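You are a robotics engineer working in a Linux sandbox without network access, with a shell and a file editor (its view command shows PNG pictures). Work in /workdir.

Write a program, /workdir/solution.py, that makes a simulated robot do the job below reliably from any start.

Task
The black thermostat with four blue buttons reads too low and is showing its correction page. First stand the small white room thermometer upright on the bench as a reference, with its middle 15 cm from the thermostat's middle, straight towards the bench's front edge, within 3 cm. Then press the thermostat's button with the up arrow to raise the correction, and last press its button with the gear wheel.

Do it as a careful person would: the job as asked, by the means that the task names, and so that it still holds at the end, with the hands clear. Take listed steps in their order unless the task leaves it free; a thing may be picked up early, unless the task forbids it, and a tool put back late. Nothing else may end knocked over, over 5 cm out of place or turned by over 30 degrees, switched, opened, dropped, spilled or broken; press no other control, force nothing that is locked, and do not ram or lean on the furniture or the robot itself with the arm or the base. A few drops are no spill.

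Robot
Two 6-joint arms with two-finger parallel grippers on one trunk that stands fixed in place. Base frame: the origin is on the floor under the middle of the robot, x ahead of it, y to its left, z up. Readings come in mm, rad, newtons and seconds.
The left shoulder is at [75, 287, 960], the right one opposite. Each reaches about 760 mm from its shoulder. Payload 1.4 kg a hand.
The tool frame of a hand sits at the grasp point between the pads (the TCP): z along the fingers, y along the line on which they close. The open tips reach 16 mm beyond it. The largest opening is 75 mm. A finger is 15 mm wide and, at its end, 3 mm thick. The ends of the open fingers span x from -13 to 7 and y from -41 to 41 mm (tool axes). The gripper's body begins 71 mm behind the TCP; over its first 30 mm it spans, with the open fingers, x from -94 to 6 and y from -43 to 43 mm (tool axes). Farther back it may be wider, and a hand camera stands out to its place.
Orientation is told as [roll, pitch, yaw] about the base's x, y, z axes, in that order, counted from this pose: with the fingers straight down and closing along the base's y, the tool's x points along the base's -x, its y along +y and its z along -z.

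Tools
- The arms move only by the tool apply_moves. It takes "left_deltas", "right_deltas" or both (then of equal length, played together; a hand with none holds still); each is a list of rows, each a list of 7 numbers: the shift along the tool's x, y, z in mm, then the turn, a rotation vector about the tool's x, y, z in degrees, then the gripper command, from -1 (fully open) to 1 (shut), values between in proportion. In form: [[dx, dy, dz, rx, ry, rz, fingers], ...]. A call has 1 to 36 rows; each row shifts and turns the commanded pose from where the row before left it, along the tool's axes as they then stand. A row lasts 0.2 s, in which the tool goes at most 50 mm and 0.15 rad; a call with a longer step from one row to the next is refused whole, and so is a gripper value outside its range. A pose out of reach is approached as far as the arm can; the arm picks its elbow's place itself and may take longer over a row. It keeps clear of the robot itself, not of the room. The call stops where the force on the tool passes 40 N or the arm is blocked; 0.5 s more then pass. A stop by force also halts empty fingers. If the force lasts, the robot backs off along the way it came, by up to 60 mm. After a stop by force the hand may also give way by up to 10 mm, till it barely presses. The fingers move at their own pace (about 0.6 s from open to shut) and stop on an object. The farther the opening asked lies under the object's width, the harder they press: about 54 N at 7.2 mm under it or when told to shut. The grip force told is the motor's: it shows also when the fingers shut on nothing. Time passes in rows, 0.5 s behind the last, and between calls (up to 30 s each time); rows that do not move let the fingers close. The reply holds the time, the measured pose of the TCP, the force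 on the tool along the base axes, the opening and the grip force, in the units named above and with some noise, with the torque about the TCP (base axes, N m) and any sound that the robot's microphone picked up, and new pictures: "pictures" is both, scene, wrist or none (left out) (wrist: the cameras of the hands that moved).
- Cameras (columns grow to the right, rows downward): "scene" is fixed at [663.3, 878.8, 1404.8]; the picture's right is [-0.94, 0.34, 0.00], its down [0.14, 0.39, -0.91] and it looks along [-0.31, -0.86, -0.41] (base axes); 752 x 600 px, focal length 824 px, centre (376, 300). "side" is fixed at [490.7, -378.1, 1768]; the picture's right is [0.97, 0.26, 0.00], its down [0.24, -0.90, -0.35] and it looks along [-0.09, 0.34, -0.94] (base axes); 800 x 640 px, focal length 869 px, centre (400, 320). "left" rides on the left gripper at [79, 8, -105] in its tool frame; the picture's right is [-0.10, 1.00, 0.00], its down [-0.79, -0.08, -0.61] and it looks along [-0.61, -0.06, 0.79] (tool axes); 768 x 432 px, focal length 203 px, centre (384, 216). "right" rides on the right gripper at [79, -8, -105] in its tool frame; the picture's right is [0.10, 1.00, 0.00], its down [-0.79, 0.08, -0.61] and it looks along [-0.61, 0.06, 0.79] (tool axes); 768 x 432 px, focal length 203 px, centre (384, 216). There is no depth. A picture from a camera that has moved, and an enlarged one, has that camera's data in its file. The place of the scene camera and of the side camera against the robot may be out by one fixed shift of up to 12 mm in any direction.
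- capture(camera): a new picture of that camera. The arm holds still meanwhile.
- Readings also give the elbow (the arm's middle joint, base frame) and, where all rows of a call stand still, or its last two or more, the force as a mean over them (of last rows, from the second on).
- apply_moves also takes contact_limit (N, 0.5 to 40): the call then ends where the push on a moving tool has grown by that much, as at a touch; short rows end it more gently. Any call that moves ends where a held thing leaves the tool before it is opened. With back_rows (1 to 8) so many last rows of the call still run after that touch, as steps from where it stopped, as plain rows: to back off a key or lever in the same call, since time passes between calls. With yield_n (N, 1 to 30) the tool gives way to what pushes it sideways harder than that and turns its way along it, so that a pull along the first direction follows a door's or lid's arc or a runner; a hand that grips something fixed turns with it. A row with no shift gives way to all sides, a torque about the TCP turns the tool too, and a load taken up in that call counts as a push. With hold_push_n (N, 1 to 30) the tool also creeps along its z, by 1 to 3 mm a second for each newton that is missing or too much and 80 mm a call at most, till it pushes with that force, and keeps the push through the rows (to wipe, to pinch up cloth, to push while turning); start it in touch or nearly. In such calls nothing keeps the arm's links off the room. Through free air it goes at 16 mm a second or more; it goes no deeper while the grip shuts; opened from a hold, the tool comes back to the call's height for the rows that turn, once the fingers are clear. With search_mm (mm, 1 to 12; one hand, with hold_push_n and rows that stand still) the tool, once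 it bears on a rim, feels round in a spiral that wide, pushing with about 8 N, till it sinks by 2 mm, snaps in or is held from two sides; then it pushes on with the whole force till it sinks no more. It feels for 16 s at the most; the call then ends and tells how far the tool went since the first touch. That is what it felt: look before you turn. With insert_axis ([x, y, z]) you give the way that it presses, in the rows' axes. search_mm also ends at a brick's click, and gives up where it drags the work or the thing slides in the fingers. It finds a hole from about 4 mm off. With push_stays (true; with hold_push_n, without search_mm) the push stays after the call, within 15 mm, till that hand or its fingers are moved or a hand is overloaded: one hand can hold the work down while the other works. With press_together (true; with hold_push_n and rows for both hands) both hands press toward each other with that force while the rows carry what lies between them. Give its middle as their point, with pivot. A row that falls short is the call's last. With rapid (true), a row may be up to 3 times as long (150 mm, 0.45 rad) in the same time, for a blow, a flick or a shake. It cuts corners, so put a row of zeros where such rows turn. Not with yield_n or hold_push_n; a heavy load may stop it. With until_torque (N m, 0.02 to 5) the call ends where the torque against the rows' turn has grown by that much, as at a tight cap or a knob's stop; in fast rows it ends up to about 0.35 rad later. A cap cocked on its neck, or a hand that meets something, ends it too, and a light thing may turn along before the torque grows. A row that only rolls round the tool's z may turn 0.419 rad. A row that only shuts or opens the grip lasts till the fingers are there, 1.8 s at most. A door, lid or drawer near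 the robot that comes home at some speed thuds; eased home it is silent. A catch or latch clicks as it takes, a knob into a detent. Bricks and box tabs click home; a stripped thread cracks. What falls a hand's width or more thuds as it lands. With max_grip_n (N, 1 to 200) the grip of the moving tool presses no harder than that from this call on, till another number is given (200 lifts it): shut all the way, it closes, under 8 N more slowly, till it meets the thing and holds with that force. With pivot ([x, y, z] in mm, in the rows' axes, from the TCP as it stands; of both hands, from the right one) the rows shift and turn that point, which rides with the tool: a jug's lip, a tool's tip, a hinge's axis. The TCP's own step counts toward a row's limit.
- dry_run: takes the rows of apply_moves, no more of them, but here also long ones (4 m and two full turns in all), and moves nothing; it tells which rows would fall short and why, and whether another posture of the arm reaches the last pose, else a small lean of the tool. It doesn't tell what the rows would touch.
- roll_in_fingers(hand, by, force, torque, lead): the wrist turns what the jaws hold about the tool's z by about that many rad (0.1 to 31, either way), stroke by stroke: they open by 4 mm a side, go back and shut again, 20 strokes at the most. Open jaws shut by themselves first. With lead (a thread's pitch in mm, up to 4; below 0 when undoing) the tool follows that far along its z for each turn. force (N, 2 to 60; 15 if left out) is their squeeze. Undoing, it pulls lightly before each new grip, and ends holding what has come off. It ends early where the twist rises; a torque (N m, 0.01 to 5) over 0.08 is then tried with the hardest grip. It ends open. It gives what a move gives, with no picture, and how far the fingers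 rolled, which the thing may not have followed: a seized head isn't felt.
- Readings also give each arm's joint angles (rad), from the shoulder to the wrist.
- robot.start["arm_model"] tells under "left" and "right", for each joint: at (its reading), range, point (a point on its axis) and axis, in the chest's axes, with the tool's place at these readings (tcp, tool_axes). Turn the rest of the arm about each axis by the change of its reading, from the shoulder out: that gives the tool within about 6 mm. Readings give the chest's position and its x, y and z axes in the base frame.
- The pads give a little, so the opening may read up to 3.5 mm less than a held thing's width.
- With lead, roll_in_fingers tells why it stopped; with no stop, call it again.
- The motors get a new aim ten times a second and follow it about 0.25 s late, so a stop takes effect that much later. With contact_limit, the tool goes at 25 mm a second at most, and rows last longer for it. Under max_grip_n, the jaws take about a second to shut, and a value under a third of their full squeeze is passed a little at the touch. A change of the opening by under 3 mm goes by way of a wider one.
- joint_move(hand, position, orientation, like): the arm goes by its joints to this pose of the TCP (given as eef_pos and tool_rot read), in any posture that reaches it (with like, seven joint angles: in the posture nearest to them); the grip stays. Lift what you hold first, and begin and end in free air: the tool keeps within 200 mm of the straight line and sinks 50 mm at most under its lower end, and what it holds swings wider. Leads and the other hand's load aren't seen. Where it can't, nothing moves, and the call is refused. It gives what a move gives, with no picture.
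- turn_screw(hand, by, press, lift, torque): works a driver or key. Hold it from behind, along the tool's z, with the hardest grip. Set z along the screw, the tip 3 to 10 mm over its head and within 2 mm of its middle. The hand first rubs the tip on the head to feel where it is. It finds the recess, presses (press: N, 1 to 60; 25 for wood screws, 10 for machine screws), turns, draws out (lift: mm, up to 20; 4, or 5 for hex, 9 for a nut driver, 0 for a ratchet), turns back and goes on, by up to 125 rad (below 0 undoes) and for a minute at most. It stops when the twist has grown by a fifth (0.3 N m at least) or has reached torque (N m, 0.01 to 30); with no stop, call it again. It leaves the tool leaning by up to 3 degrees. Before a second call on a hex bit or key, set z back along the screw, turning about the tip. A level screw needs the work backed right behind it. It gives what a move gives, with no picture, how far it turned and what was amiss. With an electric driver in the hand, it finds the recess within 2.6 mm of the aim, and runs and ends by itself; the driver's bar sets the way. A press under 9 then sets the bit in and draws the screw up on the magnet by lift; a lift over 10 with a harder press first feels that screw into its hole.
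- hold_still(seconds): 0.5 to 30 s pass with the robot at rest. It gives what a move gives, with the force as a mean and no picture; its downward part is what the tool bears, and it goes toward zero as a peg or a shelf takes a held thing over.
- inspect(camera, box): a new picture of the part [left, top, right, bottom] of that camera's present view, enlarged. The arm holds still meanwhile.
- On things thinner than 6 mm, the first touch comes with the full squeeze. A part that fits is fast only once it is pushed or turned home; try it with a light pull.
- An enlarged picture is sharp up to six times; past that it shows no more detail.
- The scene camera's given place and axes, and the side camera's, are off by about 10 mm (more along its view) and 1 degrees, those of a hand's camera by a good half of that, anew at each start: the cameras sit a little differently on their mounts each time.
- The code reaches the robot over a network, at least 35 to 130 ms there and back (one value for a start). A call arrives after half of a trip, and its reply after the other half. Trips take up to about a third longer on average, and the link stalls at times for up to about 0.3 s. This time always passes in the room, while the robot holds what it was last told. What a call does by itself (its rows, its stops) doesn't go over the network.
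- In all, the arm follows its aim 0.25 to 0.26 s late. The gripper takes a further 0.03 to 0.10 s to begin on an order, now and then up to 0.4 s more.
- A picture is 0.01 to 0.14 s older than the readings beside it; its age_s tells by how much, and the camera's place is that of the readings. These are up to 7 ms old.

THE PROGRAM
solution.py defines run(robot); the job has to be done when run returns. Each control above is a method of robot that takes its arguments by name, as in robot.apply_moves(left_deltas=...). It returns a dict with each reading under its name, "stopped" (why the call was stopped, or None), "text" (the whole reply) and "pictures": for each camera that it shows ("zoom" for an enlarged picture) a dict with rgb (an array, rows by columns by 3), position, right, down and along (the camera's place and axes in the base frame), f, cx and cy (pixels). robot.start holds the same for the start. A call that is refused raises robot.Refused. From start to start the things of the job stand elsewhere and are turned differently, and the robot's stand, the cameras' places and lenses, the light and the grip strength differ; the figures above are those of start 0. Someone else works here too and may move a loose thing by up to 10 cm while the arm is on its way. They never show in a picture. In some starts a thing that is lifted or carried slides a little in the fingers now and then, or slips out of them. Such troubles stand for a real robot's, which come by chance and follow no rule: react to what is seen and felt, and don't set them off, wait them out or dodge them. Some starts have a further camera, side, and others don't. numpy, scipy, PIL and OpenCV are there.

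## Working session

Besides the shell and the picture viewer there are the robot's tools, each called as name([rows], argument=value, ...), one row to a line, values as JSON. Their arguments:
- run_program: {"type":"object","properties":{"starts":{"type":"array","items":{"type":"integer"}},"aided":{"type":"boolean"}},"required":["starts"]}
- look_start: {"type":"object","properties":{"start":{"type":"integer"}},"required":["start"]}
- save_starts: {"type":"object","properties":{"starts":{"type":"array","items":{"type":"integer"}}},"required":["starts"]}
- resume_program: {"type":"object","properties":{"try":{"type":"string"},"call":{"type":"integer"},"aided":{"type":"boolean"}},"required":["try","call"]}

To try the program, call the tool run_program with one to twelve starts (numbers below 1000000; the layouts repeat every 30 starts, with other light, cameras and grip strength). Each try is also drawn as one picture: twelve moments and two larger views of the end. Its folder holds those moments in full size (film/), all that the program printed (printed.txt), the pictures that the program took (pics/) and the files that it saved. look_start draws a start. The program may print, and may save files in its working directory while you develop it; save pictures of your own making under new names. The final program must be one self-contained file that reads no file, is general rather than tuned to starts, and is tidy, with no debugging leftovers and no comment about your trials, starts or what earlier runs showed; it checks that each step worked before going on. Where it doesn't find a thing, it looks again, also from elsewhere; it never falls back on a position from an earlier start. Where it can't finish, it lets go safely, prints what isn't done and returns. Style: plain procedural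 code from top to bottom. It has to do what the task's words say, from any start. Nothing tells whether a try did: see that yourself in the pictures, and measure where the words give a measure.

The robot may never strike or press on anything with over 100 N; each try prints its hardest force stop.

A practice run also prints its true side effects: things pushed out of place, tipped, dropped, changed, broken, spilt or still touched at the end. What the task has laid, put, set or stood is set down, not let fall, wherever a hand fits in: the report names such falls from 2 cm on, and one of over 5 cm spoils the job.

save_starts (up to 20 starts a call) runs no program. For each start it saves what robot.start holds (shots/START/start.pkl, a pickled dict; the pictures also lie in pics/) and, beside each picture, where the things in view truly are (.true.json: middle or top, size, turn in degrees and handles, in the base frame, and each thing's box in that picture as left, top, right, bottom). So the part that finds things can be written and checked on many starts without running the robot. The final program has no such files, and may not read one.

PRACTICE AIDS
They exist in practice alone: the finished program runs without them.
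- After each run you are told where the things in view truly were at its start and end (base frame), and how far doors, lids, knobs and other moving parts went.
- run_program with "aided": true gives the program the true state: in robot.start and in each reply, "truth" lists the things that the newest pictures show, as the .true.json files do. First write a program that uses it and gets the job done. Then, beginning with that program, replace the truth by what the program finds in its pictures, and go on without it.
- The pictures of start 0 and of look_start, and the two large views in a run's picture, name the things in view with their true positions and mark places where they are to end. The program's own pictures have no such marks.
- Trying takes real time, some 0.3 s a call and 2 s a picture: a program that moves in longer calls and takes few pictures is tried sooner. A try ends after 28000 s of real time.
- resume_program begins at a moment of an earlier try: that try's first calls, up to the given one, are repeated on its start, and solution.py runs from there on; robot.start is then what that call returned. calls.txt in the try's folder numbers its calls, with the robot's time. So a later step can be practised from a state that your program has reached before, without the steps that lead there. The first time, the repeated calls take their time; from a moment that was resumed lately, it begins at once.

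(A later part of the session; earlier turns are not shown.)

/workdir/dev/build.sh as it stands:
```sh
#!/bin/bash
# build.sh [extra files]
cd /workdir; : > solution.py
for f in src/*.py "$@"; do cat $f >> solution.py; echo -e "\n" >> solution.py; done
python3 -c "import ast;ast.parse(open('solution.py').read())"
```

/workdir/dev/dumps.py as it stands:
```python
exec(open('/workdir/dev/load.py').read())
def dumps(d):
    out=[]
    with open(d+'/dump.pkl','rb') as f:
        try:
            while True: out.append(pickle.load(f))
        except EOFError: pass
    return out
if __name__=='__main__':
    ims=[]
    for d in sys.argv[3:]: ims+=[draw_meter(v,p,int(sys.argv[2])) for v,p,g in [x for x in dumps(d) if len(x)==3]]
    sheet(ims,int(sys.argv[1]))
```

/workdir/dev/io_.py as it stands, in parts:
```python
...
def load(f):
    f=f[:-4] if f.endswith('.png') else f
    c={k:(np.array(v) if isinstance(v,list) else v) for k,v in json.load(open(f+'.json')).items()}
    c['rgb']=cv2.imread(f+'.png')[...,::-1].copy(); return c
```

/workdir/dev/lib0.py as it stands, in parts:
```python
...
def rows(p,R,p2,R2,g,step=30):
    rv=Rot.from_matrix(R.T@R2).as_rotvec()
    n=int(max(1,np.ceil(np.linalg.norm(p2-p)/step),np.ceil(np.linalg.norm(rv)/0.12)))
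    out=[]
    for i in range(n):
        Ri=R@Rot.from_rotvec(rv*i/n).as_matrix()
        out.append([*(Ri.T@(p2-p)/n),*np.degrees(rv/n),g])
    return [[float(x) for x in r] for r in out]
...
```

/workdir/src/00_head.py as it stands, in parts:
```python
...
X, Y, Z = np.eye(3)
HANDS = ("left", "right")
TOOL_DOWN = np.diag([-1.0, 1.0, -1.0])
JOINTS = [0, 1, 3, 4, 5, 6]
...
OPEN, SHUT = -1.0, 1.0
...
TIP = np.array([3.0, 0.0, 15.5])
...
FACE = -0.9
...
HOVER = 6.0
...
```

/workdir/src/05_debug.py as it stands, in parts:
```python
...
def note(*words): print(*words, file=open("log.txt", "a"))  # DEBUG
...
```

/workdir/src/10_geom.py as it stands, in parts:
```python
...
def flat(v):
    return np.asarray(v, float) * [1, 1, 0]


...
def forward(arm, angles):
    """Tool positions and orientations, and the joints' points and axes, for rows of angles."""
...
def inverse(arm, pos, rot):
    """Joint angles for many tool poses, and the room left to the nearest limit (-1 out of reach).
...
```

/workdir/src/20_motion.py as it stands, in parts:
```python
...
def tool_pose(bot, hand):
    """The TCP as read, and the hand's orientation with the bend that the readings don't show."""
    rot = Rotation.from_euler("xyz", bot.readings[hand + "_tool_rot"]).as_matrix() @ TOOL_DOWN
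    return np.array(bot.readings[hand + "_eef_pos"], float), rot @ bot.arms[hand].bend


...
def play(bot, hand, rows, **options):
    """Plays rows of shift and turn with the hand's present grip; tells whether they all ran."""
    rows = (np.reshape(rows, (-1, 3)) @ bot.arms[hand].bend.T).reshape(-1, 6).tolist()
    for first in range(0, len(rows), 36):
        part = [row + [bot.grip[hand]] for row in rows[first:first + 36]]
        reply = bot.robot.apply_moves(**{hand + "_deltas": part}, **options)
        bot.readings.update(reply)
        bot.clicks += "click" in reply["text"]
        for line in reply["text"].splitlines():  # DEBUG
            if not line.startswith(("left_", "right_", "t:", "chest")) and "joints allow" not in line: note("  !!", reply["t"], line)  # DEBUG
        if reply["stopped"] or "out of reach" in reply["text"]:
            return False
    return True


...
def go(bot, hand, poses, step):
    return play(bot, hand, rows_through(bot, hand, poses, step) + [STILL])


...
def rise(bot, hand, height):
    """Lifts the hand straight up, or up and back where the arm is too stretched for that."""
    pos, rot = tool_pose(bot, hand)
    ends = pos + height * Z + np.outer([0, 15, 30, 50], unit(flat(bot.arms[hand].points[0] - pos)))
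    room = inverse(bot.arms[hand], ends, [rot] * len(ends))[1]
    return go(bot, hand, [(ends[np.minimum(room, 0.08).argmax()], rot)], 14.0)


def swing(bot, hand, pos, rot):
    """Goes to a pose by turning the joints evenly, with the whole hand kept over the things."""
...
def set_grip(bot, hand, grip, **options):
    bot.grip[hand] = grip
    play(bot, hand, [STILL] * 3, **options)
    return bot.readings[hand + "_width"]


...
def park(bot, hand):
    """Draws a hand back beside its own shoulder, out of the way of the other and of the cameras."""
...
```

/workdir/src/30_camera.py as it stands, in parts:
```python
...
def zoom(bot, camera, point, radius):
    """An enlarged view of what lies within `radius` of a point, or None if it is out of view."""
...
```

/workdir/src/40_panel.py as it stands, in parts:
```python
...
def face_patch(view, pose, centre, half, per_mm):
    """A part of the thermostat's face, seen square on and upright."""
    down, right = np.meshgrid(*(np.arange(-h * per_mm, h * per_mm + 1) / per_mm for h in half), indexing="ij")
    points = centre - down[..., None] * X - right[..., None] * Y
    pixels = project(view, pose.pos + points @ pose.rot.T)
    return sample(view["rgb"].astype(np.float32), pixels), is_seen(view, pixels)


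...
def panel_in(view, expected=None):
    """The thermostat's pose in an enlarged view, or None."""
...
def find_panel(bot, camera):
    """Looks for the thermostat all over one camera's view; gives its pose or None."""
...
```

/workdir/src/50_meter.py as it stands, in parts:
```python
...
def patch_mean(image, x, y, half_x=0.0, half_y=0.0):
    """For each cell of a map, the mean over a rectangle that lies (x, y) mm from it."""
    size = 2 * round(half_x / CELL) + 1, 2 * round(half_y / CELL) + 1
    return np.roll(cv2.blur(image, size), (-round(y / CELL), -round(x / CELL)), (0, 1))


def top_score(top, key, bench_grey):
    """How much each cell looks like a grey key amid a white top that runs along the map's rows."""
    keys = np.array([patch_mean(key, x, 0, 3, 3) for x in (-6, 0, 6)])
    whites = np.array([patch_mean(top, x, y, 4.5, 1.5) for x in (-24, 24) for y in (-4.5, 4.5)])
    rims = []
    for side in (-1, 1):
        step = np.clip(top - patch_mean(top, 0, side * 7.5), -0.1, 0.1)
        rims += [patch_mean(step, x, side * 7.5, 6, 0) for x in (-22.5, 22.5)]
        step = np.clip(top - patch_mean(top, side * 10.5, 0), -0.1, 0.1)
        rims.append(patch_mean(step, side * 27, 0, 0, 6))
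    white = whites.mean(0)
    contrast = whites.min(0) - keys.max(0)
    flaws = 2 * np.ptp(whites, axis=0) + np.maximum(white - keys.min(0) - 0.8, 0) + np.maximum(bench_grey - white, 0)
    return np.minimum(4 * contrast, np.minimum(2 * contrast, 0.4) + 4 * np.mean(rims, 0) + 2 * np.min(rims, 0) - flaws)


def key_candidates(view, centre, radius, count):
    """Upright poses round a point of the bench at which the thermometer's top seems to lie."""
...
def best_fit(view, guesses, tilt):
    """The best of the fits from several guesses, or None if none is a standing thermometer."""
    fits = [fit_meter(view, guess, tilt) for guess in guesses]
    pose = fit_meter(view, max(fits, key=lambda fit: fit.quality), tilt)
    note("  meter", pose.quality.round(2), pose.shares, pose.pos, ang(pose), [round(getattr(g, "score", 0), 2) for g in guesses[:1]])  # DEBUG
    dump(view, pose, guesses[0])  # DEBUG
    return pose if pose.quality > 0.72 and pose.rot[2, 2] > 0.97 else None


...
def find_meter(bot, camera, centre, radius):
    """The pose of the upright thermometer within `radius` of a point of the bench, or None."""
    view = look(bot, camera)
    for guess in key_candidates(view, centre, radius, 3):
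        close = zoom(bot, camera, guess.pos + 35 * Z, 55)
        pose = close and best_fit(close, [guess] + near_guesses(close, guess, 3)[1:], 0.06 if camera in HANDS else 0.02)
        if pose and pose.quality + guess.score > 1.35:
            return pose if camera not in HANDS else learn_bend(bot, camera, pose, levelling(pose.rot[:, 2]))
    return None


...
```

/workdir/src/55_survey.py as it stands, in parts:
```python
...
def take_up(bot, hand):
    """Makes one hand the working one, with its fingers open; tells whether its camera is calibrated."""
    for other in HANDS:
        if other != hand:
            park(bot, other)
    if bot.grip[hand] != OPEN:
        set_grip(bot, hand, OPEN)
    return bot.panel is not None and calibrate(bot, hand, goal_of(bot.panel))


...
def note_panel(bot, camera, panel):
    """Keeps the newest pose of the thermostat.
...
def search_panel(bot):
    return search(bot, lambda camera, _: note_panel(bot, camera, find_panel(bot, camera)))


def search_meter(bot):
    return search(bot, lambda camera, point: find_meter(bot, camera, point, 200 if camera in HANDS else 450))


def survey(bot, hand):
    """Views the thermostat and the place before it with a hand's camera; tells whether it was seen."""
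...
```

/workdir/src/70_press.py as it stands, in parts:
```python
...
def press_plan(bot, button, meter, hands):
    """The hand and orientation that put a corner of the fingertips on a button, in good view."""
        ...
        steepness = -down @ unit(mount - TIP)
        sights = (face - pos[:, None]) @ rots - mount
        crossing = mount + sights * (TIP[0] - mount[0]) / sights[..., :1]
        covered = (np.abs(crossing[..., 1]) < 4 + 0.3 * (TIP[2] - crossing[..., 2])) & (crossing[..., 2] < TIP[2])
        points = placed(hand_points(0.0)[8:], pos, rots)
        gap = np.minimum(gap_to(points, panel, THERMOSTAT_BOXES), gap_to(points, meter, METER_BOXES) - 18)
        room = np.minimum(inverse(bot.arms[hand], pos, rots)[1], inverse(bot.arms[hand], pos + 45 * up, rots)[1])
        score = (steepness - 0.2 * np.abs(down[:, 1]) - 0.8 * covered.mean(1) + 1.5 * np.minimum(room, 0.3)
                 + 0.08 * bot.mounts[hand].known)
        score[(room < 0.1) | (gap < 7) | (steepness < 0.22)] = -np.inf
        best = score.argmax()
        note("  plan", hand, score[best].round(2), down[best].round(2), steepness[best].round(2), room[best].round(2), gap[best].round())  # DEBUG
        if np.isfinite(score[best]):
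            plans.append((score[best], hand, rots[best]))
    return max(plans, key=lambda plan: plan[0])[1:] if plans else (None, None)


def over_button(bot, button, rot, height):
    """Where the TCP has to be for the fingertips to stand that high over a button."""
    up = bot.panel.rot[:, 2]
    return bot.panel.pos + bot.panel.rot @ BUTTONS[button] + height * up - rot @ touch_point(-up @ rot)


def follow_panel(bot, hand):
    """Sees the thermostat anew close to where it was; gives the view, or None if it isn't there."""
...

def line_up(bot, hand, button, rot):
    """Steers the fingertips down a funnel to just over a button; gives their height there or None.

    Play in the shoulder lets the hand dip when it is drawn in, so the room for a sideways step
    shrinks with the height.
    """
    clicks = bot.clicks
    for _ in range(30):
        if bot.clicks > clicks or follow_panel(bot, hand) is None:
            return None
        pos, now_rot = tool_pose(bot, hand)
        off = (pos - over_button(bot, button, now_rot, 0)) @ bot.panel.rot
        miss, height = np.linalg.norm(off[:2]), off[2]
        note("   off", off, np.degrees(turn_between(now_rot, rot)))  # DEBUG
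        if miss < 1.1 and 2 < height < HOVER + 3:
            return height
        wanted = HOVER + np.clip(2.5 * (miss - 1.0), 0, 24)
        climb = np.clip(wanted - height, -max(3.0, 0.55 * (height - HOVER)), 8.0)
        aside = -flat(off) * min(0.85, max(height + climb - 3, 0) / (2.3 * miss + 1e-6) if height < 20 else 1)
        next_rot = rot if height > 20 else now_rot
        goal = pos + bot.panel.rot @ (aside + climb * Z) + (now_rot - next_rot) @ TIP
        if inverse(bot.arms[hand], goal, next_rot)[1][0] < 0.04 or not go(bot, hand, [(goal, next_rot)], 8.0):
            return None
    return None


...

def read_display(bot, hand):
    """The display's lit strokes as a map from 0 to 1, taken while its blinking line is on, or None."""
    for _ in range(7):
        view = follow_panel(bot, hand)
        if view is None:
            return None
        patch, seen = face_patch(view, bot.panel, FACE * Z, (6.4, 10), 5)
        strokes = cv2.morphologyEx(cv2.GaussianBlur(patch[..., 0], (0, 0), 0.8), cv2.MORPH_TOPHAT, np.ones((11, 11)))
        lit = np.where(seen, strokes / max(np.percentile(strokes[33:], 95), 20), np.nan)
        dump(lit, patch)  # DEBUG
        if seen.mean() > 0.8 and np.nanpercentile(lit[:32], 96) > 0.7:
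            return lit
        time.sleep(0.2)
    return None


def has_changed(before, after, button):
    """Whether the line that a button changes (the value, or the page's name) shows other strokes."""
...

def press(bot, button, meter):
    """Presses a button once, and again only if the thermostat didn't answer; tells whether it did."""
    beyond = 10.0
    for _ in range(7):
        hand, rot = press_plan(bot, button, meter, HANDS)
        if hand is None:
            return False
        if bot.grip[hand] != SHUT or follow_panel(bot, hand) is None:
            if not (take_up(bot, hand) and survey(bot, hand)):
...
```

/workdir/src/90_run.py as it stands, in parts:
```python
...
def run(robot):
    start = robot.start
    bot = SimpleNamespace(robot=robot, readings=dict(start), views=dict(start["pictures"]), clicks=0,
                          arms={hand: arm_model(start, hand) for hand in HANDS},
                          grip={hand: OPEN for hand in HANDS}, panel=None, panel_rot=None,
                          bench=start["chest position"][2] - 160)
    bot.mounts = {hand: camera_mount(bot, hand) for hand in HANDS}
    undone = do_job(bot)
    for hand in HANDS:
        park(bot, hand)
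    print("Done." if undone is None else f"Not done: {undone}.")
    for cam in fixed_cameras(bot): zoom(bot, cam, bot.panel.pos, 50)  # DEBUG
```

```bash
cd /workdir; cat runs/0{09,10,11}*/log.txt | grep "^  meter" | awk '{printf "%.2f\n", $2}' | sort | uniq -c | awk '{printf "%s:%s ", $2,$1}'; echo; cat runs/0{09,10,11}*/log.txt | grep "^  panel" | awk '{print $2}' | sort | uniq -c | awk '{printf "%s:%s ", $2,$1}'; echo; grep -E "off|PRESS|!!" runs/011_start5/log.txt | cut -c1-70 | sed 's/\] \[.*//' | tr '\n' ' ' | sed 's/PRESS/\nPRESS/g; s/ off//g; s/  */ /g'
```

```text
0.00:25 0.14:1 0.25:1 0.27:1 0.28:1 0.30:1 0.31:1 0.32:1 0.38:5 0.39:3 0.40:3 0.41:1 0.42:3 0.44:1 0.46:1 0.48:1 0.49:1 0.51:1 0.52:1 0.53:1 0.54:1 0.55:7 0.56:3 0.57:1 0.58:2 0.59:1 0.60:2 0.64:3 0.65:1 0.68:2 0.70:1 0.73:1 0.74:1 0.75:2 0.86:1 0.89:2 0.92:1 0.93:1 0.94:3 0.95:1 0.96:3 0.97:7 0.98:7 0.99:11 1.00:9 
0.18:1 0.19:2 0.29:1 0.47:2 0.62:1 0.66:2 0.67:3 0.7:3 0.71:4 0.73:2 0.74:4 0.77:1 0.79:1 0.8:2 0.81:2 0.82:2 0.84:1 0.85:2 0.86:2 0.87:7 0.88:5 0.89:2 0.9:1 0.91:5 0.92:13 0.93:32 0.94:33 0.95:44 0.96:81 0.97:65 0.98:12 0.99:1 
 set right [1.2 5.98 3.93] 0.03 set right [1.25 6. 3.85] 0.03 [ 1.82 -2.83 41.07 [ 4.52 -1.34 32.97 [ 2.4 -2.31 15.08 [ 0.54 0.04 12.43 [ 0.3 -0.08 10.39 [ 0.16 -0.15 7.36 
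PRESS up 7.360840766626881 0 set left [-8.05 4.68 4.92] 0.01 set left [-8.14 4.69 4.9 ] 0.06 [-6.1 -7.44 51.84 [ 1.9 -1.54 30.6 [ 0.51 -0.61 19.01 [ 0.49 -0.56 15.03 [-0.67 0. 9.16 [-0.24 -0.1 5.05 
PRESS up 5.051860948022596 0 [ 3.91 4.66 49.51 [ 2.69 0.38 43.34 [ 1.22 0.54 26.79 [-0.47 0.09 15.26 [-0.13 -0.15 11.16 [ 0.43 -0.49 8.56 !! 160.6 heard: click 
PRESS up 8.559052942014333 1 [ 1.9 5.86 45.7 [ 0.57 0.7 22.28 [-0.59 0.36 12.99 [-0.6 0.61 7.74 
PRESS gear 7.742488571655845 0 !! 194.2 right hand out of reach, approached as far as the arm can: [ 3.33 -1.5 52.35 [ 0.89 -3.75 46.56 [-1.62 -2.53 24.09 [-0.95 -0.74 14.38 [-0.19 0.66 8.37 
PRESS gear 8.366097845148389 0 !! 222.4 right hand out of reach, approached as far as the arm can: !! 238.8 right hand out of reach, approached as far as the arm can: [ 3.43 6.88 31.53 [ 2.74 7.55 28.27 [ 1.27 5.78 26.42 [-0.89 5.01 19.83 [-1.28 3.66 18.88 [-5.06 -6.95 3.2 [-7.64 -8.07 0.69 [-5.9 -8.25 6.14 [-1.47 -6.45 14.91 
PRESS gear None 0 [ 0.32 7.69 45.59 [ 1.42 2.18 30.07 [ 0.11 0.66 16.28 [ 0.25 -0.31 10.98 [-0.23 -0.53 8.49 
PRESS gear 8.489472547292156 0 
```

```bash
cd /workdir; python3 - <<'E'
import re
p='src/50_meter.py'; s=open(p).read()
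s=s.replace('''    """How much each cell looks like a grey key amid a white top that runs along the map's rows."""
    keys = np.array([patch_mean(key, x, 0, 3, 3) for x in (-6, 0, 6)])
''','''    """How much each cell looks like a grey key amid a white top that runs along the map's rows.

    Glare may leave only the key's outline dark, so dark lines are thickened first.
    """
    key = cv2.erode(key, np.ones((3, 3)))
    keys = np.array([patch_mean(key, x, 0, 3, 4.5) for x in (-6, 0, 6)])
''')
s=s.replace("np.minimum(4 * contrast, np.minimum(2 * contrast, 0.4) +","np.minimum(8 * contrast, np.minimum(4 * contrast, 0.3) +")
s=s.replace("pose.quality > 0.72","pose.quality > 0.78")
s=s.replace('''    for guess in key_candidates(view, centre, radius, 3):
''','''    for guess in key_candidates(view, centre, radius, 5):
        if guess.score < 0.3:
            break
''').replace("guess.score > 1.35","guess.score > 1.33")
open(p,'w').write(s)
E
ls runs/011_start15/pics | tail -8; cat runs/011_start15/pics/105_zoom.json 2>/dev/null | tr -d ' \n' | cut -c1-600; echo; grep -n "" runs/011_start15/calls.txt | sed -n 74,90p | tr '\n' ';'
```

```text
123_zoom.json
123_zoom.png
125_zoom.json
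125_zoom.png
129_zoom.json
129_zoom.png
130_zoom.json
130_zoom.png
{"position":[565.9,105.3,945.1],"right":[-0.7445,0.4562,-0.4876],"down":[-0.1453,0.602,0.7852],"along":[0.6516,0.6554,-0.3819],"f":610.3,"cx":357.0,"cy":447.0,"age_s":0.017}

74:74 106.4 s inspect;75:75 106.5 s inspect;76:76 106.8 s inspect;77:77 106.9 s inspect;78:78 108.5 s apply_moves;79:79 108.6 s inspect;80:80 109.8 s apply_moves;81:81 109.8 s inspect;82:82 110.8 s apply_moves;83:83 110.9 s inspect;84:84 111.9 s apply_moves;85:85 112.0 s inspect;86:86 114.2 s apply_moves;87:87 114.2 s inspect;88:88 115.4 s apply_moves;89:89 115.8 s inspect;90:90 123.7 s apply_moves;
```

```bash
cd /workdir; cat > dev/x_slow.py <<'E'
def run(robot):
    r=robot.start; hand="left"
    rot=Rotation.from_euler("xyz", r[hand+"_tool_rot"]).as_matrix() @ TOOL_DOWN
    d=-Z@rot; p0=np.array(r[hand+"_eef_pos"])
    def say(tag,r):
        note(tag,r["t"],np.array(r[hand+"_eef_pos"])-p0,np.array(r[hand+"_contact_force"]),"CLICK"*r["text"].count("click"))
        robot.inspect(camera=hand,box=[265,67,521,211])
    for i in range(12):
        say("dn",robot.apply_moves(left_deltas=[[*(d*1.5),0,0,0,1]]))
    for i in range(4):
        say("hold",robot.hold_still(seconds=1.5))
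    for i in range(8):
        say("up",robot.apply_moves(left_deltas=[[*(-d*3),0,0,0,1]]))
E
bash dev/build.sh dev/x_slow.py
```

```text
(no output)
```

resume_program(try="runs/011_start15", call=85)

```text
start 15: the program ran to its end; ended at 137 s after 48 calls; force stops 0; side effects: up key is still touched; picture: runs/012_start15/film.png
truly, at the start (base frame, mm): room thermometer middle [550.0, -147.0, 829.0], turned 134.0 degrees; work bench top [700.0, 100.0, 800.0], turned -90.0 degrees; up arrow button middle [659.0, 191.0, 857.0], slid to -0.0 (shut 0.0, open 1.0); settings button middle [650.0, 141.0, 856.0], slid to -0.0 (shut 0.0, open 1.0); down arrow button middle [644.0, 194.0, 858.0], slid to -0.0 (shut 0.0, open 1.0); power button middle [635.0, 143.0, 856.0], slid to -0.0 (shut 0.0, open 1.0); heater lead middle [619.0, 195.0, 807.0]; heater lock ring middle [631.0, 119.0, 833.0], turned to 0.0 degrees (shut 0.0, open 360.0); heater plug middle [630.0, 109.0, 833.0], turned 115.0 degrees; thermostat middle [646.0, 169.0, 830.0], turned -100.0 degrees; sensor housing middle [687.0, 163.0, 830.0], slid to 0.0 (shut 0.0, open 0.0); unit button middle [554.0, -143.0, 858.0], slid to -0.0 (shut 0.0, open 2.0); sensor cap middle [701.0, 161.0, 830.0], turned -100.0 degrees; supply lead middle [681.0, 86.0, 807.0]
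truly, at the end (base frame, mm): room thermometer middle [502.0, 169.0, 829.0], turned -146.0 degrees; work bench top [700.0, 100.0, 800.0], turned -90.0 degrees; up arrow button middle [661.0, 192.0, 857.0], slid to -0.0 (shut 0.0, open 1.0); settings button middle [652.0, 141.0, 856.0], slid to -0.0 (shut 0.0, open 1.0); down arrow button middle [646.0, 194.0, 858.0], slid to -0.0 (shut 0.0, open 1.0); thermostat middle [648.0, 169.0, 830.0], turned -100.0 degrees; power button middle [637.0, 143.0, 857.0], slid to -0.0 (shut 0.0, open 1.0); sensor housing middle [689.0, 163.0, 829.0], slid to 0.0 (shut 0.0, open 0.0); heater lead middle [620.0, 195.0, 807.0]; sensor cap middle [702.0, 161.0, 829.0], turned -100.0 degrees; heater lock ring middle [633.0, 119.0, 834.0], turned to 0.0 degrees (shut 0.0, open 360.0); heater plug middle [631.0, 109.0, 834.0], turned 155.0 degrees; supply lead middle [681.0, 86.0, 807.0]; unit button middle [499.0, 174.0, 858.0], slid to -0.0 (shut 0.0, open 2.0); power adapter middle [913.0, 260.0, 843.0], turned -90.0 degrees; socket switch middle [927.0, 200.0, 835.0], turned to 12.0 degrees (shut -12.0, open 12.0)
truly, parts that move: up arrow button slides from 0 (shut) to 1 (open) mm: -0 at the start, -0 to 0.8 on the way, -0 at the end; settings button slides from 0 (shut) to 1 (open) mm: -0 at the start, -0 to -0 on the way, -0 at the end; down arrow button slides from 0 (shut) to 1 (open) mm: -0 at the start, -0 to -0 on the way, -0 at the end; power button slides from 0 (shut) to 1 (open) mm: -0 at the start, -0 to -0 on the way, -0 at the end; heater lock ring turns from 0 (shut) to 360 (open) degrees: 0 at the start, 0 to 0 on the way, 0 at the end; sensor housing slides from 0 (shut) to 0 (open) mm: 0 at the start, 0 to 0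 on the way, 0 at the end; unit button slides from 0 (shut) to 2 (open) mm: -0 at the start, -0 to -0 on the way, -0 at the end; fan lock ring turns from 0 (shut) to 360 (open) degrees: 360 at the start, 360 to 360 on the way, 360 at the end
```

```bash
cd /workdir; cat runs/012_start15/log.txt | sed 's/  */ /g'; cat > dev/zs.py <<'E'
import cv2,glob,sys,numpy as np
f=sorted(glob.glob(sys.argv[1]+'/pics/*zoom.png'))[-int(sys.argv[2]):]
x0,y0,x1,y1=map(int,sys.argv[3:7]) if len(sys.argv)>3 else (0,0,768,432)
ims=[cv2.resize(cv2.imread(x)[y0:y1,x0:x1],None,fx=200/(x1-x0),fy=200/(x1-x0),interpolation=cv2.INTER_AREA) for x in f]
for i,m in enumerate(ims): cv2.putText(m,str(i),(2,12),0,.5,(0,0,255))
ims+=[ims[0]*0]*(-len(ims)%8)
cv2.imwrite('/workdir/dev/v.png',np.vstack([np.hstack(ims[i:i+8]) for i in range(0,len(ims),8)]))
E
python3 dev/zs.py runs/012_start15 24 200 60 560 380
```

```text
dn 112.7 [ 0. -0.4 -1.5] [0.7 0.7 2.1] 
dn 113.5 [ 0.1 -0.4 -2.1] [ 5.2 -0.7 1. ] 
dn 114.3 [-0.1 -1.1 -4.2] [-0.1 0.8 2.2] 
dn 115.2 [ 0.5 -1.1 -5.5] [0.6 0.5 1.5] 
dn 116.0 [ 0.8 -1. -5.7] [-0.5 1.2 2.4] 
dn 116.8 [ 1.6 -1.4 -6.3] [-4.1 0.1 1.2] 
dn 117.7 [ 2.4 -1.2 -6.6] [ 0.2 -0.6 1.5] 
dn 118.5 [ 3.1 -1. -7. ] [-4.1 1.7 1.2] 
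dn 119.3 [ 3.2 -0.7 -7. ] [-2. 0.8 2.6] 
dn 120.1 [ 3.8 -0.5 -7.2] [-1.3 2. 2.7] 
dn 120.9 [ 4.2 -1.2 -7.5] [-0.7 0.7 2.5] CLICK
dn 121.7 [ 4.5 -1.1 -7.9] [-2.2 -0.3 3.1] 
hold 124.0 [ 4.5 -0.9 -8.1] [-1.3 0.5 3.3] 
hold 126.1 [ 4.5 -1. -8.2] [-2. 0.1 3.3] 
hold 128.2 [ 4.5 -1. -8.3] [-1.9 -0.5 3.6] 
hold 130.3 [ 4.6 -1. -8.3] [-2.1 0.2 3.7] 
up 131.2 [ 4.6 -0.9 -8.2] [-2.7 1.6 3.1] 
up 132.1 [ 4.7 -1. -8. ] [-4. 1. 1.4] 
up 132.9 [ 4.4 -1.4 -7.2] [-4.2 1. 1.6] 
up 133.7 [ 4.3 -1. -6.6] [-3.4 1. -0.7] 
up 134.5 [ 3.8 -0.9 -6.2] [-2.9 0.5 -0.7] 
up 135.3 [ 2.9 -0.9 -6. ] [-2.8 0.2 -0.2] 
up 136.2 [ 1.4 -0.9 -5.5] [-2.8 1.9 -1.2] 
up 137.0 [ 0.7 -0.8 -5.6] [-5.8 1. -1.3] 
```

View /workdir/dev/v.png

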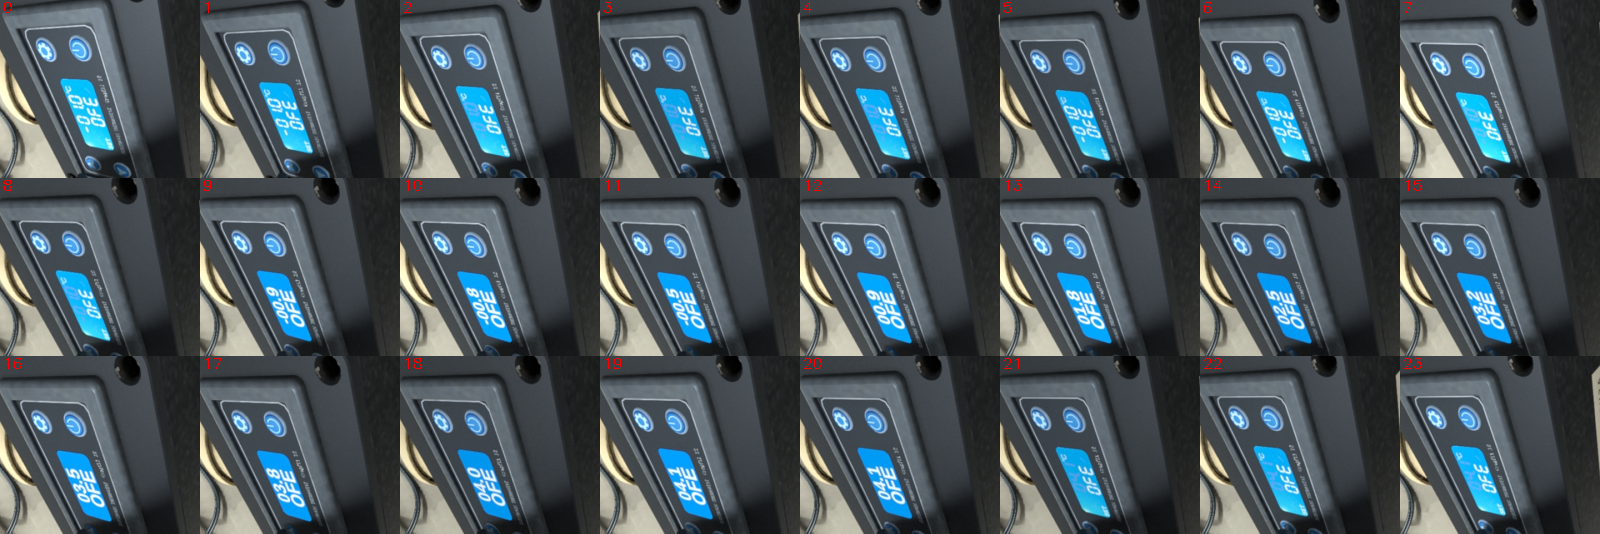

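```bash
cd /workdir; python3 - <<'E'
p='src/70_press.py'; s=open(p).read()
a=s.index("def line_up"); b=s.index("def read_display")
s=s[:a]+'''def stroke(bot, hand):
    """The tool's shift and turn (base frame) for each mm that the shoulder alone lowers it.

    With a single joint at work the push grows evenly and the fingertips don't skid.
    """
    _, _, points, axes = forward(bot.arms[hand], np.array(bot.readings[hand + "_joint angles"])[None, JOINTS])
    shift = np.cross(axes[0, 1], tool_pose(bot, hand)[0] - points[0, 1])
    return np.array([shift, np.degrees(axes[0, 1])]) / -shift[2]


def dip(bot, hand, depths):
    row = (stroke(bot, hand) @ tool_pose(bot, hand)[1]).ravel()
    return play(bot, hand, np.outer(depths, row))


def aim(bot, hand, button):
    """How far beside a button a stroke would land, and how high the fingertips are over it."""
    pos, rot = tool_pose(bot, hand)
    off = (pos - over_button(bot, button, rot, 0)) @ bot.panel.rot
    way = stroke(bot, hand)[0] @ bot.panel.rot
    return flat(off - way * np.clip(off[2], 0, HOVER) / way[2]), off[2]


def line_up(bot, hand, button, rot):
    """Steers the fingertips down a funnel until they all but touch a button; tells whether they do.

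    Play in the shoulder lets the hand dip when it is drawn in, so the room for a sideways step
    shrinks with the height.
    """
    clicks, pushed = bot.clicks, 0.0
    for _ in range(45):
        if bot.clicks > clicks or follow_panel(bot, hand) is None:
            return False
        off, height = aim(bot, hand, button)
        miss = np.linalg.norm(off)
        note("   off", off[:2], height.round(1))  # DEBUG
        if height < HOVER + 3 and miss < (1.8 if pushed else 1.1):
            if height < 1.6 or (height < 3 and pushed > 5):
                return True
            step = np.clip(0.7 * height, 1.5, 3.0)
            pushed = 1e-3 + (pushed + step) * (height < 3)
            if not dip(bot, hand, [step / 2, step / 2]):
                return False
            continue
        pushed = 0.0
        pos, now_rot = tool_pose(bot, hand)
        wanted = HOVER + np.clip(2.5 * (miss - 1.0), 0, 24)
        climb = np.clip(wanted - height, -max(3.0, 0.55 * (height - HOVER)), 8.0)
        aside = -off * min(0.85, max(height + climb - 3, 0) / (2.3 * miss + 1e-6) if height < 20 else 1)
        next_rot = rot if height > 20 else now_rot
        goal = pos + bot.panel.rot @ (aside + climb * Z) + (now_rot - next_rot) @ TIP
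        if inverse(bot.arms[hand], goal, next_rot)[1][0] < 0.04 or not go(bot, hand, [(goal, next_rot)], 8.0):
            return False
    return False


def tap(bot, hand, depth):
    """One firm push and straight back, too brief to count as holding the button."""
    if not dip(bot, hand, [1.5, 1.5] + [depth / 3] * 3 + [-depth - 12, -20, 0]):
        rise(bot, hand, 20)


'''+s[b:]
a=s.index("def press(bot")
s=s[:a]+'''def take_position(bot, button, meter):
    """Brings shut fingertips high over a button; gives the hand and its orientation, or None."""
    hand, rot = press_plan(bot, button, meter, HANDS)
    if hand is None:
        search_panel(bot)
        return None
    if hand != bot.hand or bot.grip[hand] != SHUT or follow_panel(bot, hand) is None:
        if not (take_up(bot, hand) and survey(bot, hand)):
            search_panel(bot)
            return None
        set_grip(bot, hand, SHUT)
        rot = press_plan(bot, button, meter, [hand])[1]
    if rot is not None and swing(bot, hand, over_button(bot, button, rot, 45), rot):
        if note_panel(bot, hand, bot.panel if follow_panel(bot, hand) else find_panel(bot, hand)):
            return hand, rot
    park(bot, hand)
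    return None


def press(bot, button, meter):
    """Presses a button once, and again only if the thermostat didn't answer; tells whether it did."""
    depth, first, clicks = 17.0, None, bot.clicks

    def answered(shown):
        if first is None or shown is None:
            return bot.clicks > clicks
        return has_changed(first, shown, button)

    for _ in range(7):
        position = take_position(bot, button, meter)
        if position is None:
            continue
        hand, rot = position
        shown = read_display(bot, hand)
        if answered(shown):
            return True
        first = shown if first is None else first
        if line_up(bot, hand, button, rot):
            tap(bot, hand, depth)
            depth += 5
        else:
            rise(bot, hand, 25)
        shown = read_display(bot, hand)
        note("PRESS", button, depth, bot.clicks - clicks)  # DEBUG
        rise(bot, hand, 20)
        if answered(shown):
            return True
    return False
'''
s=s.replace("+ 0.08 * bot.mounts[hand].known)","+ 0.12 * (hand == bot.hand))")
open(p,'w').write(s)
p='src/55_survey.py'; s=open(p).read()
s=s.replace('''    if bot.grip[hand] != OPEN:
''','''    bot.hand = hand
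    if bot.grip[hand] != OPEN:
''')
open(p,'w').write(s)
p='src/90_run.py'; s=open(p).read()
s=s.replace("panel=None, panel_rot=None,","hand=None, panel=None, panel_rot=None,")
open(p,'w').write(s)
p='src/20_motion.py'; s=open(p).read()
s=s.replace('''bot.clicks += "click" in reply["text"]''','''bot.clicks += reply["text"].count("click")''')
open(p,'w').write(s)
E
cat > dev/x_many.py <<'E'
def do_job(bot):
    search_panel(bot); meter=search_meter(bot)
    for b in ["up"]*5+["gear"]*1:
        note("RESULT",b,press(bot,b,meter))
        bot.robot.hold_still(seconds=3)
E
cat > dev/disp.py <<'E'
exec(open('/workdir/dev/dumps.py').read().split("if __name__")[0])
note=lambda *a:None
rows=[];N=16
for d in sys.argv[1:]:
    D=[x for x in dumps(d) if len(x)==2 and np.nanpercentile(x[0][:32],96)>.7]
    ims=[p[...,::-1].astype(np.uint8) for l,p in D][-(N-2):]
    last=[np.zeros((65,101,3),np.uint8) for k in range(2)]
    for k,f in enumerate(sorted(glob.glob(d+'/pics/*zoom.png'))[-2:]):
        v=load(f); v['hidden']=np.zeros(v['rgb'].shape[:2],np.uint8); p=panel_in(v)
        if p: last[k][:]=face_patch(v,p,FACE*Z,(6.4,10),5)[0][...,::-1]
    cv2.putText(last[0],d.split('start')[1],(0,10),0,.4,(0,0,255))
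    rows.append(last+ims)
n=max(map(len,rows))
im=np.vstack([np.hstack(r+[r[0]*0]*(n-len(r))) for r in rows])
cv2.imwrite('/workdir/dev/v.png',cv2.resize(im,None,fx=.8,fy=.8,interpolation=cv2.INTER_AREA))
E
bash dev/build.sh dev/x_many.py
```

```text
(no output)
```

run_program(starts=[15,5,0])

```text
start 15: the program ran to its end; ended at 170 s after 194 calls; force stops 0; side effects: none; picture: runs/013_start15/film.png
truly, at the start (base frame, mm): room thermometer middle [550.0, -147.0, 829.0], turned 134.0 degrees; work bench top [700.0, 100.0, 800.0], turned -90.0 degrees; up arrow button middle [659.0, 191.0, 857.0], slid to -0.0 (shut 0.0, open 1.0); settings button middle [650.0, 141.0, 856.0], slid to -0.0 (shut 0.0, open 1.0); down arrow button middle [644.0, 194.0, 858.0], slid to -0.0 (shut 0.0, open 1.0); power button middle [635.0, 143.0, 856.0], slid to -0.0 (shut 0.0, open 1.0); heater lead middle [619.0, 195.0, 807.0]; heater lock ring middle [631.0, 119.0, 833.0], turned to 0.0 degrees (shut 0.0, open 360.0); heater plug middle [630.0, 109.0, 833.0], turned 115.0 degrees; thermostat middle [646.0, 169.0, 830.0], turned -100.0 degrees; sensor housing middle [687.0, 163.0, 830.0], slid to 0.0 (shut 0.0, open 0.0); unit button middle [554.0, -143.0, 858.0], slid to -0.0 (shut 0.0, open 2.0); sensor cap middle [701.0, 161.0, 830.0], turned -100.0 degrees; supply lead middle [681.0, 86.0, 807.0]
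truly, at the end (base frame, mm): room thermometer middle [550.0, -147.0, 829.0], turned 134.0 degrees; work bench top [700.0, 100.0, 800.0], turned -90.0 degrees; up arrow button middle [675.0, 189.0, 855.0], slid to -0.0 (shut 0.0, open 1.0); settings button middle [660.0, 140.0, 855.0], slid to -0.0 (shut 0.0, open 1.0); unit button middle [554.0, -143.0, 858.0], slid to -0.0 (shut 0.0, open 2.0)
truly, parts that move: up arrow button slides from 0 (shut) to 1 (open) mm: -0 at the start, -0 to -0 on the way, -0 at the end; settings button slides from 0 (shut) to 1 (open) mm: -0 at the start, -0 to -0 on the way, -0 at the end; down arrow button slides from 0 (shut) to 1 (open) mm: -0 at the start, -0 to -0 on the way, -0 at the end; power button slides from 0 (shut) to 1 (open) mm: -0 at the start, -0 to -0 on the way, -0 at the end; heater lock ring turns from 0 (shut) to 360 (open) degrees: 0 at the start, 0 to 0 on the way, 0 at the end; sensor housing slides from 0 (shut) to 0 (open) mm: 0 at the start, 0 to 0 on the way, 0 at the end; unit button slides from 0 (shut) to 2 (open) mm: -0 at the start, -0 to -0 on the way, -0 at the end; output socket slides from 0 (shut) to 0 (open) mm: 0 at the start, 0 to 0 on the way, 0 at the end
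Done.

start 5: the program ran to its end; ended at 175 s after 194 calls; force stops 0; side effects: none; picture: runs/013_start5/film.png
truly, at the start (base frame, mm): room thermometer middle [567.0, -221.0, 829.0], turned -41.0 degrees; work bench top [750.0, 100.0, 800.0], turned -90.0 degrees; up arrow button middle [669.0, 26.0, 855.0], slid to -0.0 (shut 0.0, open 1.0); settings button middle [669.0, -26.0, 855.0], slid to -0.0 (shut 0.0, open 1.0); unit button middle [563.0, -225.0, 858.0], slid to -0.0 (shut 0.0, open 2.0); down arrow button middle [654.0, 26.0, 855.0], slid to -0.0 (shut 0.0, open 1.0)
truly, at the end (base frame, mm): room thermometer middle [567.0, -221.0, 829.0], turned -41.0 degrees; work bench top [750.0, 100.0, 800.0], turned -90.0 degrees; up arrow button middle [668.0, 26.0, 855.0], slid to -0.0 (shut 0.0, open 1.0); settings button middle [668.0, -25.0, 855.0], slid to -0.0 (shut 0.0, open 1.0); unit button middle [563.0, -225.0, 858.0], slid to -0.0 (shut 0.0, open 2.0)
truly, parts that move: up arrow button slides from 0 (shut) to 1 (open) mm: -0 at the start, -0 to -0 on the way, -0 at the end; settings button slides from 0 (shut) to 1 (open) mm: -0 at the start, -0 to -0 on the way, -0 at the end; unit button slides from 0 (shut) to 2 (open) mm: -0 at the start, -0 to -0 on the way, -0 at the end; down arrow button slides from 0 (shut) to 1 (open) mm: -0 at the start, -0 to -0 on the way, -0 at the end; power button slides from 0 (shut) to 1 (open) mm: -0 at the start, -0 to -0 on the way, -0 at the end; heater lock ring turns from 0 (shut) to 360 (open) degrees: 0 at the start, 0 to 0 on the way, 0 at the end; sensor housing slides from 0 (shut) to 0 (open) mm: 0 at the start, 0 to 0 on the way, 0 at the end; fan lock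 ring turns from 0 (shut) to 360 (open) degrees: 360 at the start, 360 to 360 on the way, 360 at the end
Done.

start 0: the program ran to its end; ended at 168 s after 197 calls; force stops 0; side effects: none; picture: runs/013_start0/film.png
truly, at the start (base frame, mm): room thermometer middle [506.0, -264.0, 829.0], turned 129.0 degrees; work bench top [700.0, 50.0, 800.0], turned -90.0 degrees; up arrow button middle [569.0, 124.0, 859.0], slid to -0.0 (shut 0.0, open 1.0); settings button middle [567.0, 73.0, 857.0], slid to -0.0 (shut 0.0, open 1.0); down arrow button middle [553.0, 125.0, 860.0], slid to -0.0 (shut 0.0, open 1.0); power button middle [552.0, 73.0, 857.0], slid to -0.0 (shut 0.0, open 1.0); unit button middle [511.0, -260.0, 858.0], slid to -0.0 (shut 0.0, open 2.0); heater lock ring middle [551.0, 50.0, 834.0], turned to 0.0 degrees (shut 0.0, open 360.0); heater plug middle [551.0, 39.0, 833.0], turned 126.0 degrees; thermostat middle [558.0, 101.0, 832.0], turned -92.0 degrees; sensor housing middle [600.0, 101.0, 831.0], slid to 0.0 (shut 0.0, open 0.0); sensor cap middle [614.0, 101.0, 830.0], turned -92.0 degrees; heater lead middle [600.0, 147.0, 806.0]
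truly, at the end (base frame, mm): room thermometer middle [506.0, -264.0, 829.0], turned 129.0 degrees; work bench top [700.0, 50.0, 800.0], turned -90.0 degrees; up arrow button middle [569.0, 123.0, 859.0], slid to -0.0 (shut 0.0, open 1.0); settings button middle [568.0, 72.0, 857.0], slid to -0.0 (shut 0.0, open 1.0); unit button middle [511.0, -260.0, 858.0], slid to -0.0 (shut 0.0, open 2.0)
truly, parts that move: up arrow button slides from 0 (shut) to 1 (open) mm: -0 at the start, -0 to 0.2 on the way, -0 at the end; settings button slides from 0 (shut) to 1 (open) mm: -0 at the start, -0 to -0 on the way, -0 at the end; down arrow button slides from 0 (shut) to 1 (open) mm: -0 at the start, -0 to -0 on the way, -0 at the end; power button slides from 0 (shut) to 1 (open) mm: -0 at the start, -0 to -0 on the way, -0 at the end; unit button slides from 0 (shut) to 2 (open) mm: -0 at the start, -0 to -0 on the way, -0 at the end; heater lock ring turns from 0 (shut) to 360 (open) degrees: 0 at the start, 0 to 0 on the way, 0 at the end; sensor housing slides from 0 (shut) to 0 (open) mm: 0 at the start, 0 to 0 on the way, 0 at the end; output socket slides from 0 (shut) to 0 (open) mm: 0 at the start, 0 to 0 on the way, 0 at the end
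Done.
```

```bash
cd /workdir; python3 dev/disp.py runs/013_start{15,5,0}; cat > dev/pl.sh <<'E'
for d in "$@"; do echo "== $d"; grep -E "^   off|PRESS|!!|changed" $d/log.txt | cut -c1-90 | tr '\n' ' ' | sed 's/ off//g; s/  */ /g; s/\[ /[/g; s/ \]/]/g; s/\(\.[0-9]\)[0-9]/\1/g; s/\(changed [0-9]*\)/\1\n/g'; done
E
bash dev/pl.sh runs/013_start{15,5,0} | grep -v "^ changed 0$" | rev | cut -c1-170 | rev
```

```text
bash: rev: command not found
bash: rev: command not found
```

View /workdir/dev/v.png

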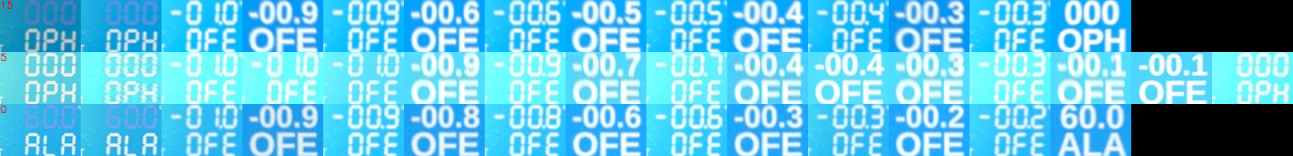

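```bash
cd /workdir; bash dev/pl.sh runs/013_start{15,5,0} | grep -v "^ changed 0$" | python3 -c "
import sys
for l in sys.stdin: print(l.rstrip()[-175:])"
```

```text
== runs/013_start15
 [-0.3 -8.7] 48.6 [0.9 4.3] 28.4 [0.5 0.7] 16.6 [0.0 0.1] 9.9 [-0.4 0.0] 6.7 [-0.8 -0.0] 4.3 [-1.7 -0.1] 0.9 !! 38.1 heard: click PRESS up 22.0 1 changed 329
7.1 [1.4 1.1] 19.4 [-1.1 0.7] 9.5 [-1.4 0.6] 5.8 [-0.6 0.7] 6.2 [0.4 0.9] 4.0 [0.5 1.0] 3.5 [0.8 1.0] 1.9 [0.8 0.9] 0.6 !! 59.5 heard: click, click PRESS up 22.0 2 changed 289
20.6 [-1.3 0.3] 10.8 [-2.0 0.2] 5.7 [1.6 0.5] 10.3 [1.6 0.6] 10.2 [0.6 0.5] 8.3 [-0.6 0.5] 4.6 [-1.3 -0.1] 2.6 [-1.1 -0.1] 0.8 !! 82.4 heard: click PRESS up 22.0 1 changed 204
 [1.6 1.2] 44.7 [-0.4 -3.7] 25.4 [-1.2 -1.4] 15.3 [-0.2 0.9] 11.2 [-0.1 0.9] 8.4 [-0.7 0.9] 5.1 [-1.4 0.9] 0.8 !! 99.9 heard: click PRESS up 22.0 1 changed 268
 [0.6 2.2] 53.6 [0.1 -0.8] 28.3 [0.4 -3.1] 17.0 [-1.1 -0.6] 11.7 [-0.5 0.0] 8.2 [-0.5 0.1] 6.6 [-0.9 0.4] 3.6 !! 115.8 heard: click PRESS up 17.0 1 changed 309
[-0.9 0.7] 7.3 [-0.8 0.7] 7.3 [-0.8 0.7] 7.4 [0.5 0.8] 8.1 [1.3 0.8] 8.5 [1.9 1.1] 5.9 [1.7 0.7] 5.8 [1.3 0.5] 5.4 [-0.8 0.3] 1.8 [-1.3 -0.1] 0.9 PRESS gear 22.0 0 changed 551
 == runs/013_start5
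 [-8.1 -5.1] 50.9 [1.3 -0.5] 29.9 [1.0 -0.0] 20.5 [0.6 0.5] 13.1 [0.6 0.5] 8.9 [-0.2 0.8] 2.8 [-0.2 0.8] 2.2 [-0.1 0.9] 1.7 [0.0 0.9] 1.5 PRESS up 22.0 0 changed 0
7 [2.1 0.6] 45.3 [0.4 1.1] 24.4 [0.4 -0.1] 15.5 [0.0 -0.0] 10.3 [0.3 -0.2] 8.2 [-0.9 -0.0] 2.7 [-0.9 -0.0] 2.2 [-1.0 -0.0] 0.6 !! 54.6 heard: click PRESS up 27.0 1 changed 362
5.4 [1.6 -2.3] 44.9 [0.3 -0.8] 27.6 [-0.6 0.4] 13.7 [-0.5 0.4] 8.9 [-0.5 0.4] 7.4 [-0.5 0.4] 3.8 [-0.2 0.3] 2.9 [-0.1 0.2] 0.4 !! 73.6 heard: click PRESS up 22.0 1 changed 358
[1.4 0.1] 48.0 [0.7 0.3] 41.2 [0.5 0.8] 25.0 [1.1 0.4] 15.6 [0.2 0.8] 11.4 [-0.0 0.5] 6.5 [-0.0 0.4] 5.4 [-0.2 0.3] 0.5 !! 91.5 heard: click, click PRESS up 22.0 2 changed 282
 [-0.0 -1.4] 45.0 [2.0 -2.4] 46.8 [-1.1 -2.6] 26.3 [-1.0 -1.1] 14.8 [0.1 0.9] 9.1 [0.4 0.8] 5.9 [0.4 0.9] 3.0 [0.6 0.8] 0.7 PRESS up 22.0 0 changed 52
 [0.9 1.6] 45.5 [3.1 1.3] 45.3 [0.7 0.7] 24.6 [-0.3 0.1] 15.2 [-0.1 -0.0] 10.7 [0.1 -0.2] 7.3 [-0.3 -0.1] 2.2 [-0.3 -0.2] 0.5 !! 127.5 heard: click PRESS up 22.0 1 changed 355
0] 46.7 [-0.4 1.2] 22.6 [-1.4 0.6] 10.5 [-0.2 -0.0] 7.6 [0.4 -0.5] 6.8 [0.7 -0.8] 6.5 [0.9 -0.9] 3.6 [1.5 -1.2] 0.6 [1.5 -1.3] 0.7 [-1.0 0.0] 0.7 PRESS gear 22.0 0 changed 546
 == runs/013_start0
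[-1.7 -1.0] 4.2 [-0.1 -1.5] 7.5 [-0.1 -1.5] 7.5 [-0.0 -1.5] 7.6 [0.1 -0.9] 7.5 [-0.4 -0.7] 4.3 [-0.8 -0.5] 1.7 [-1.4 -0.3] 1.2 !! 46.5 heard: click PRESS up 22.0 1 changed 337
.5] 13.8 [1.3 0.1] 12.2 [0.4 0.3] 7.7 [0.0 0.4] 7.0 [-1.2 0.8] 4.2 [-1.5 0.9] 1.1 [-0.5 0.6] 4.9 [-0.5 0.6] 4.8 [-0.4 0.6] 1.1 !! 68.2 heard: click PRESS up 22.0 1 changed 262
 [1.7 2.0] 54.7 [1.7 1.2] 37.6 [1.0 0.1] 19.8 [-0.3 -0.4] 11.9 [-0.1 -0.6] 9.7 [-0.7 -0.6] 7.3 [-1.3 -0.4] 2.6 [-1.4 -0.4] 0.8 !! 86.1 heard: click PRESS up 22.0 1 changed 232
6.5 [-1.5 -0.4] 18.7 [0.5 -1.2] 12.9 [-1.3 -0.7] 7.0 [-1.2 -0.2] 6.9 [-0.5 0.0] 4.5 [0.1 0.2] 2.2 [1.2 0.0] 2.7 [1.1 0.4] 1.1 !! 106.4 heard: click PRESS up 22.0 1 changed 250
2 [0.5 0.5] 30.2 [-0.6 0.6] 19.0 [0.0 0.2] 13.9 [-0.2 0.2] 11.3 [-0.0 -0.2] 9.4 [0.9 -0.6] 8.6 [-0.6 -0.1] 4.6 [-1.5 0.1] 1.3 !! 124.5 heard: click PRESS up 22.0 1 changed 275
 -4.2] 27.7 [-0.7 0.6] 14.0 [0.6 0.3] 13.0 [-1.1 0.9] 6.6 [-1.1 0.9] 6.5 [0.3 0.3] 6.3 [-0.4 0.7] 4.4 [-0.4 0.8] 1.2 !! 155.5 heard: click, click PRESS gear 22.0 2 changed 662
```

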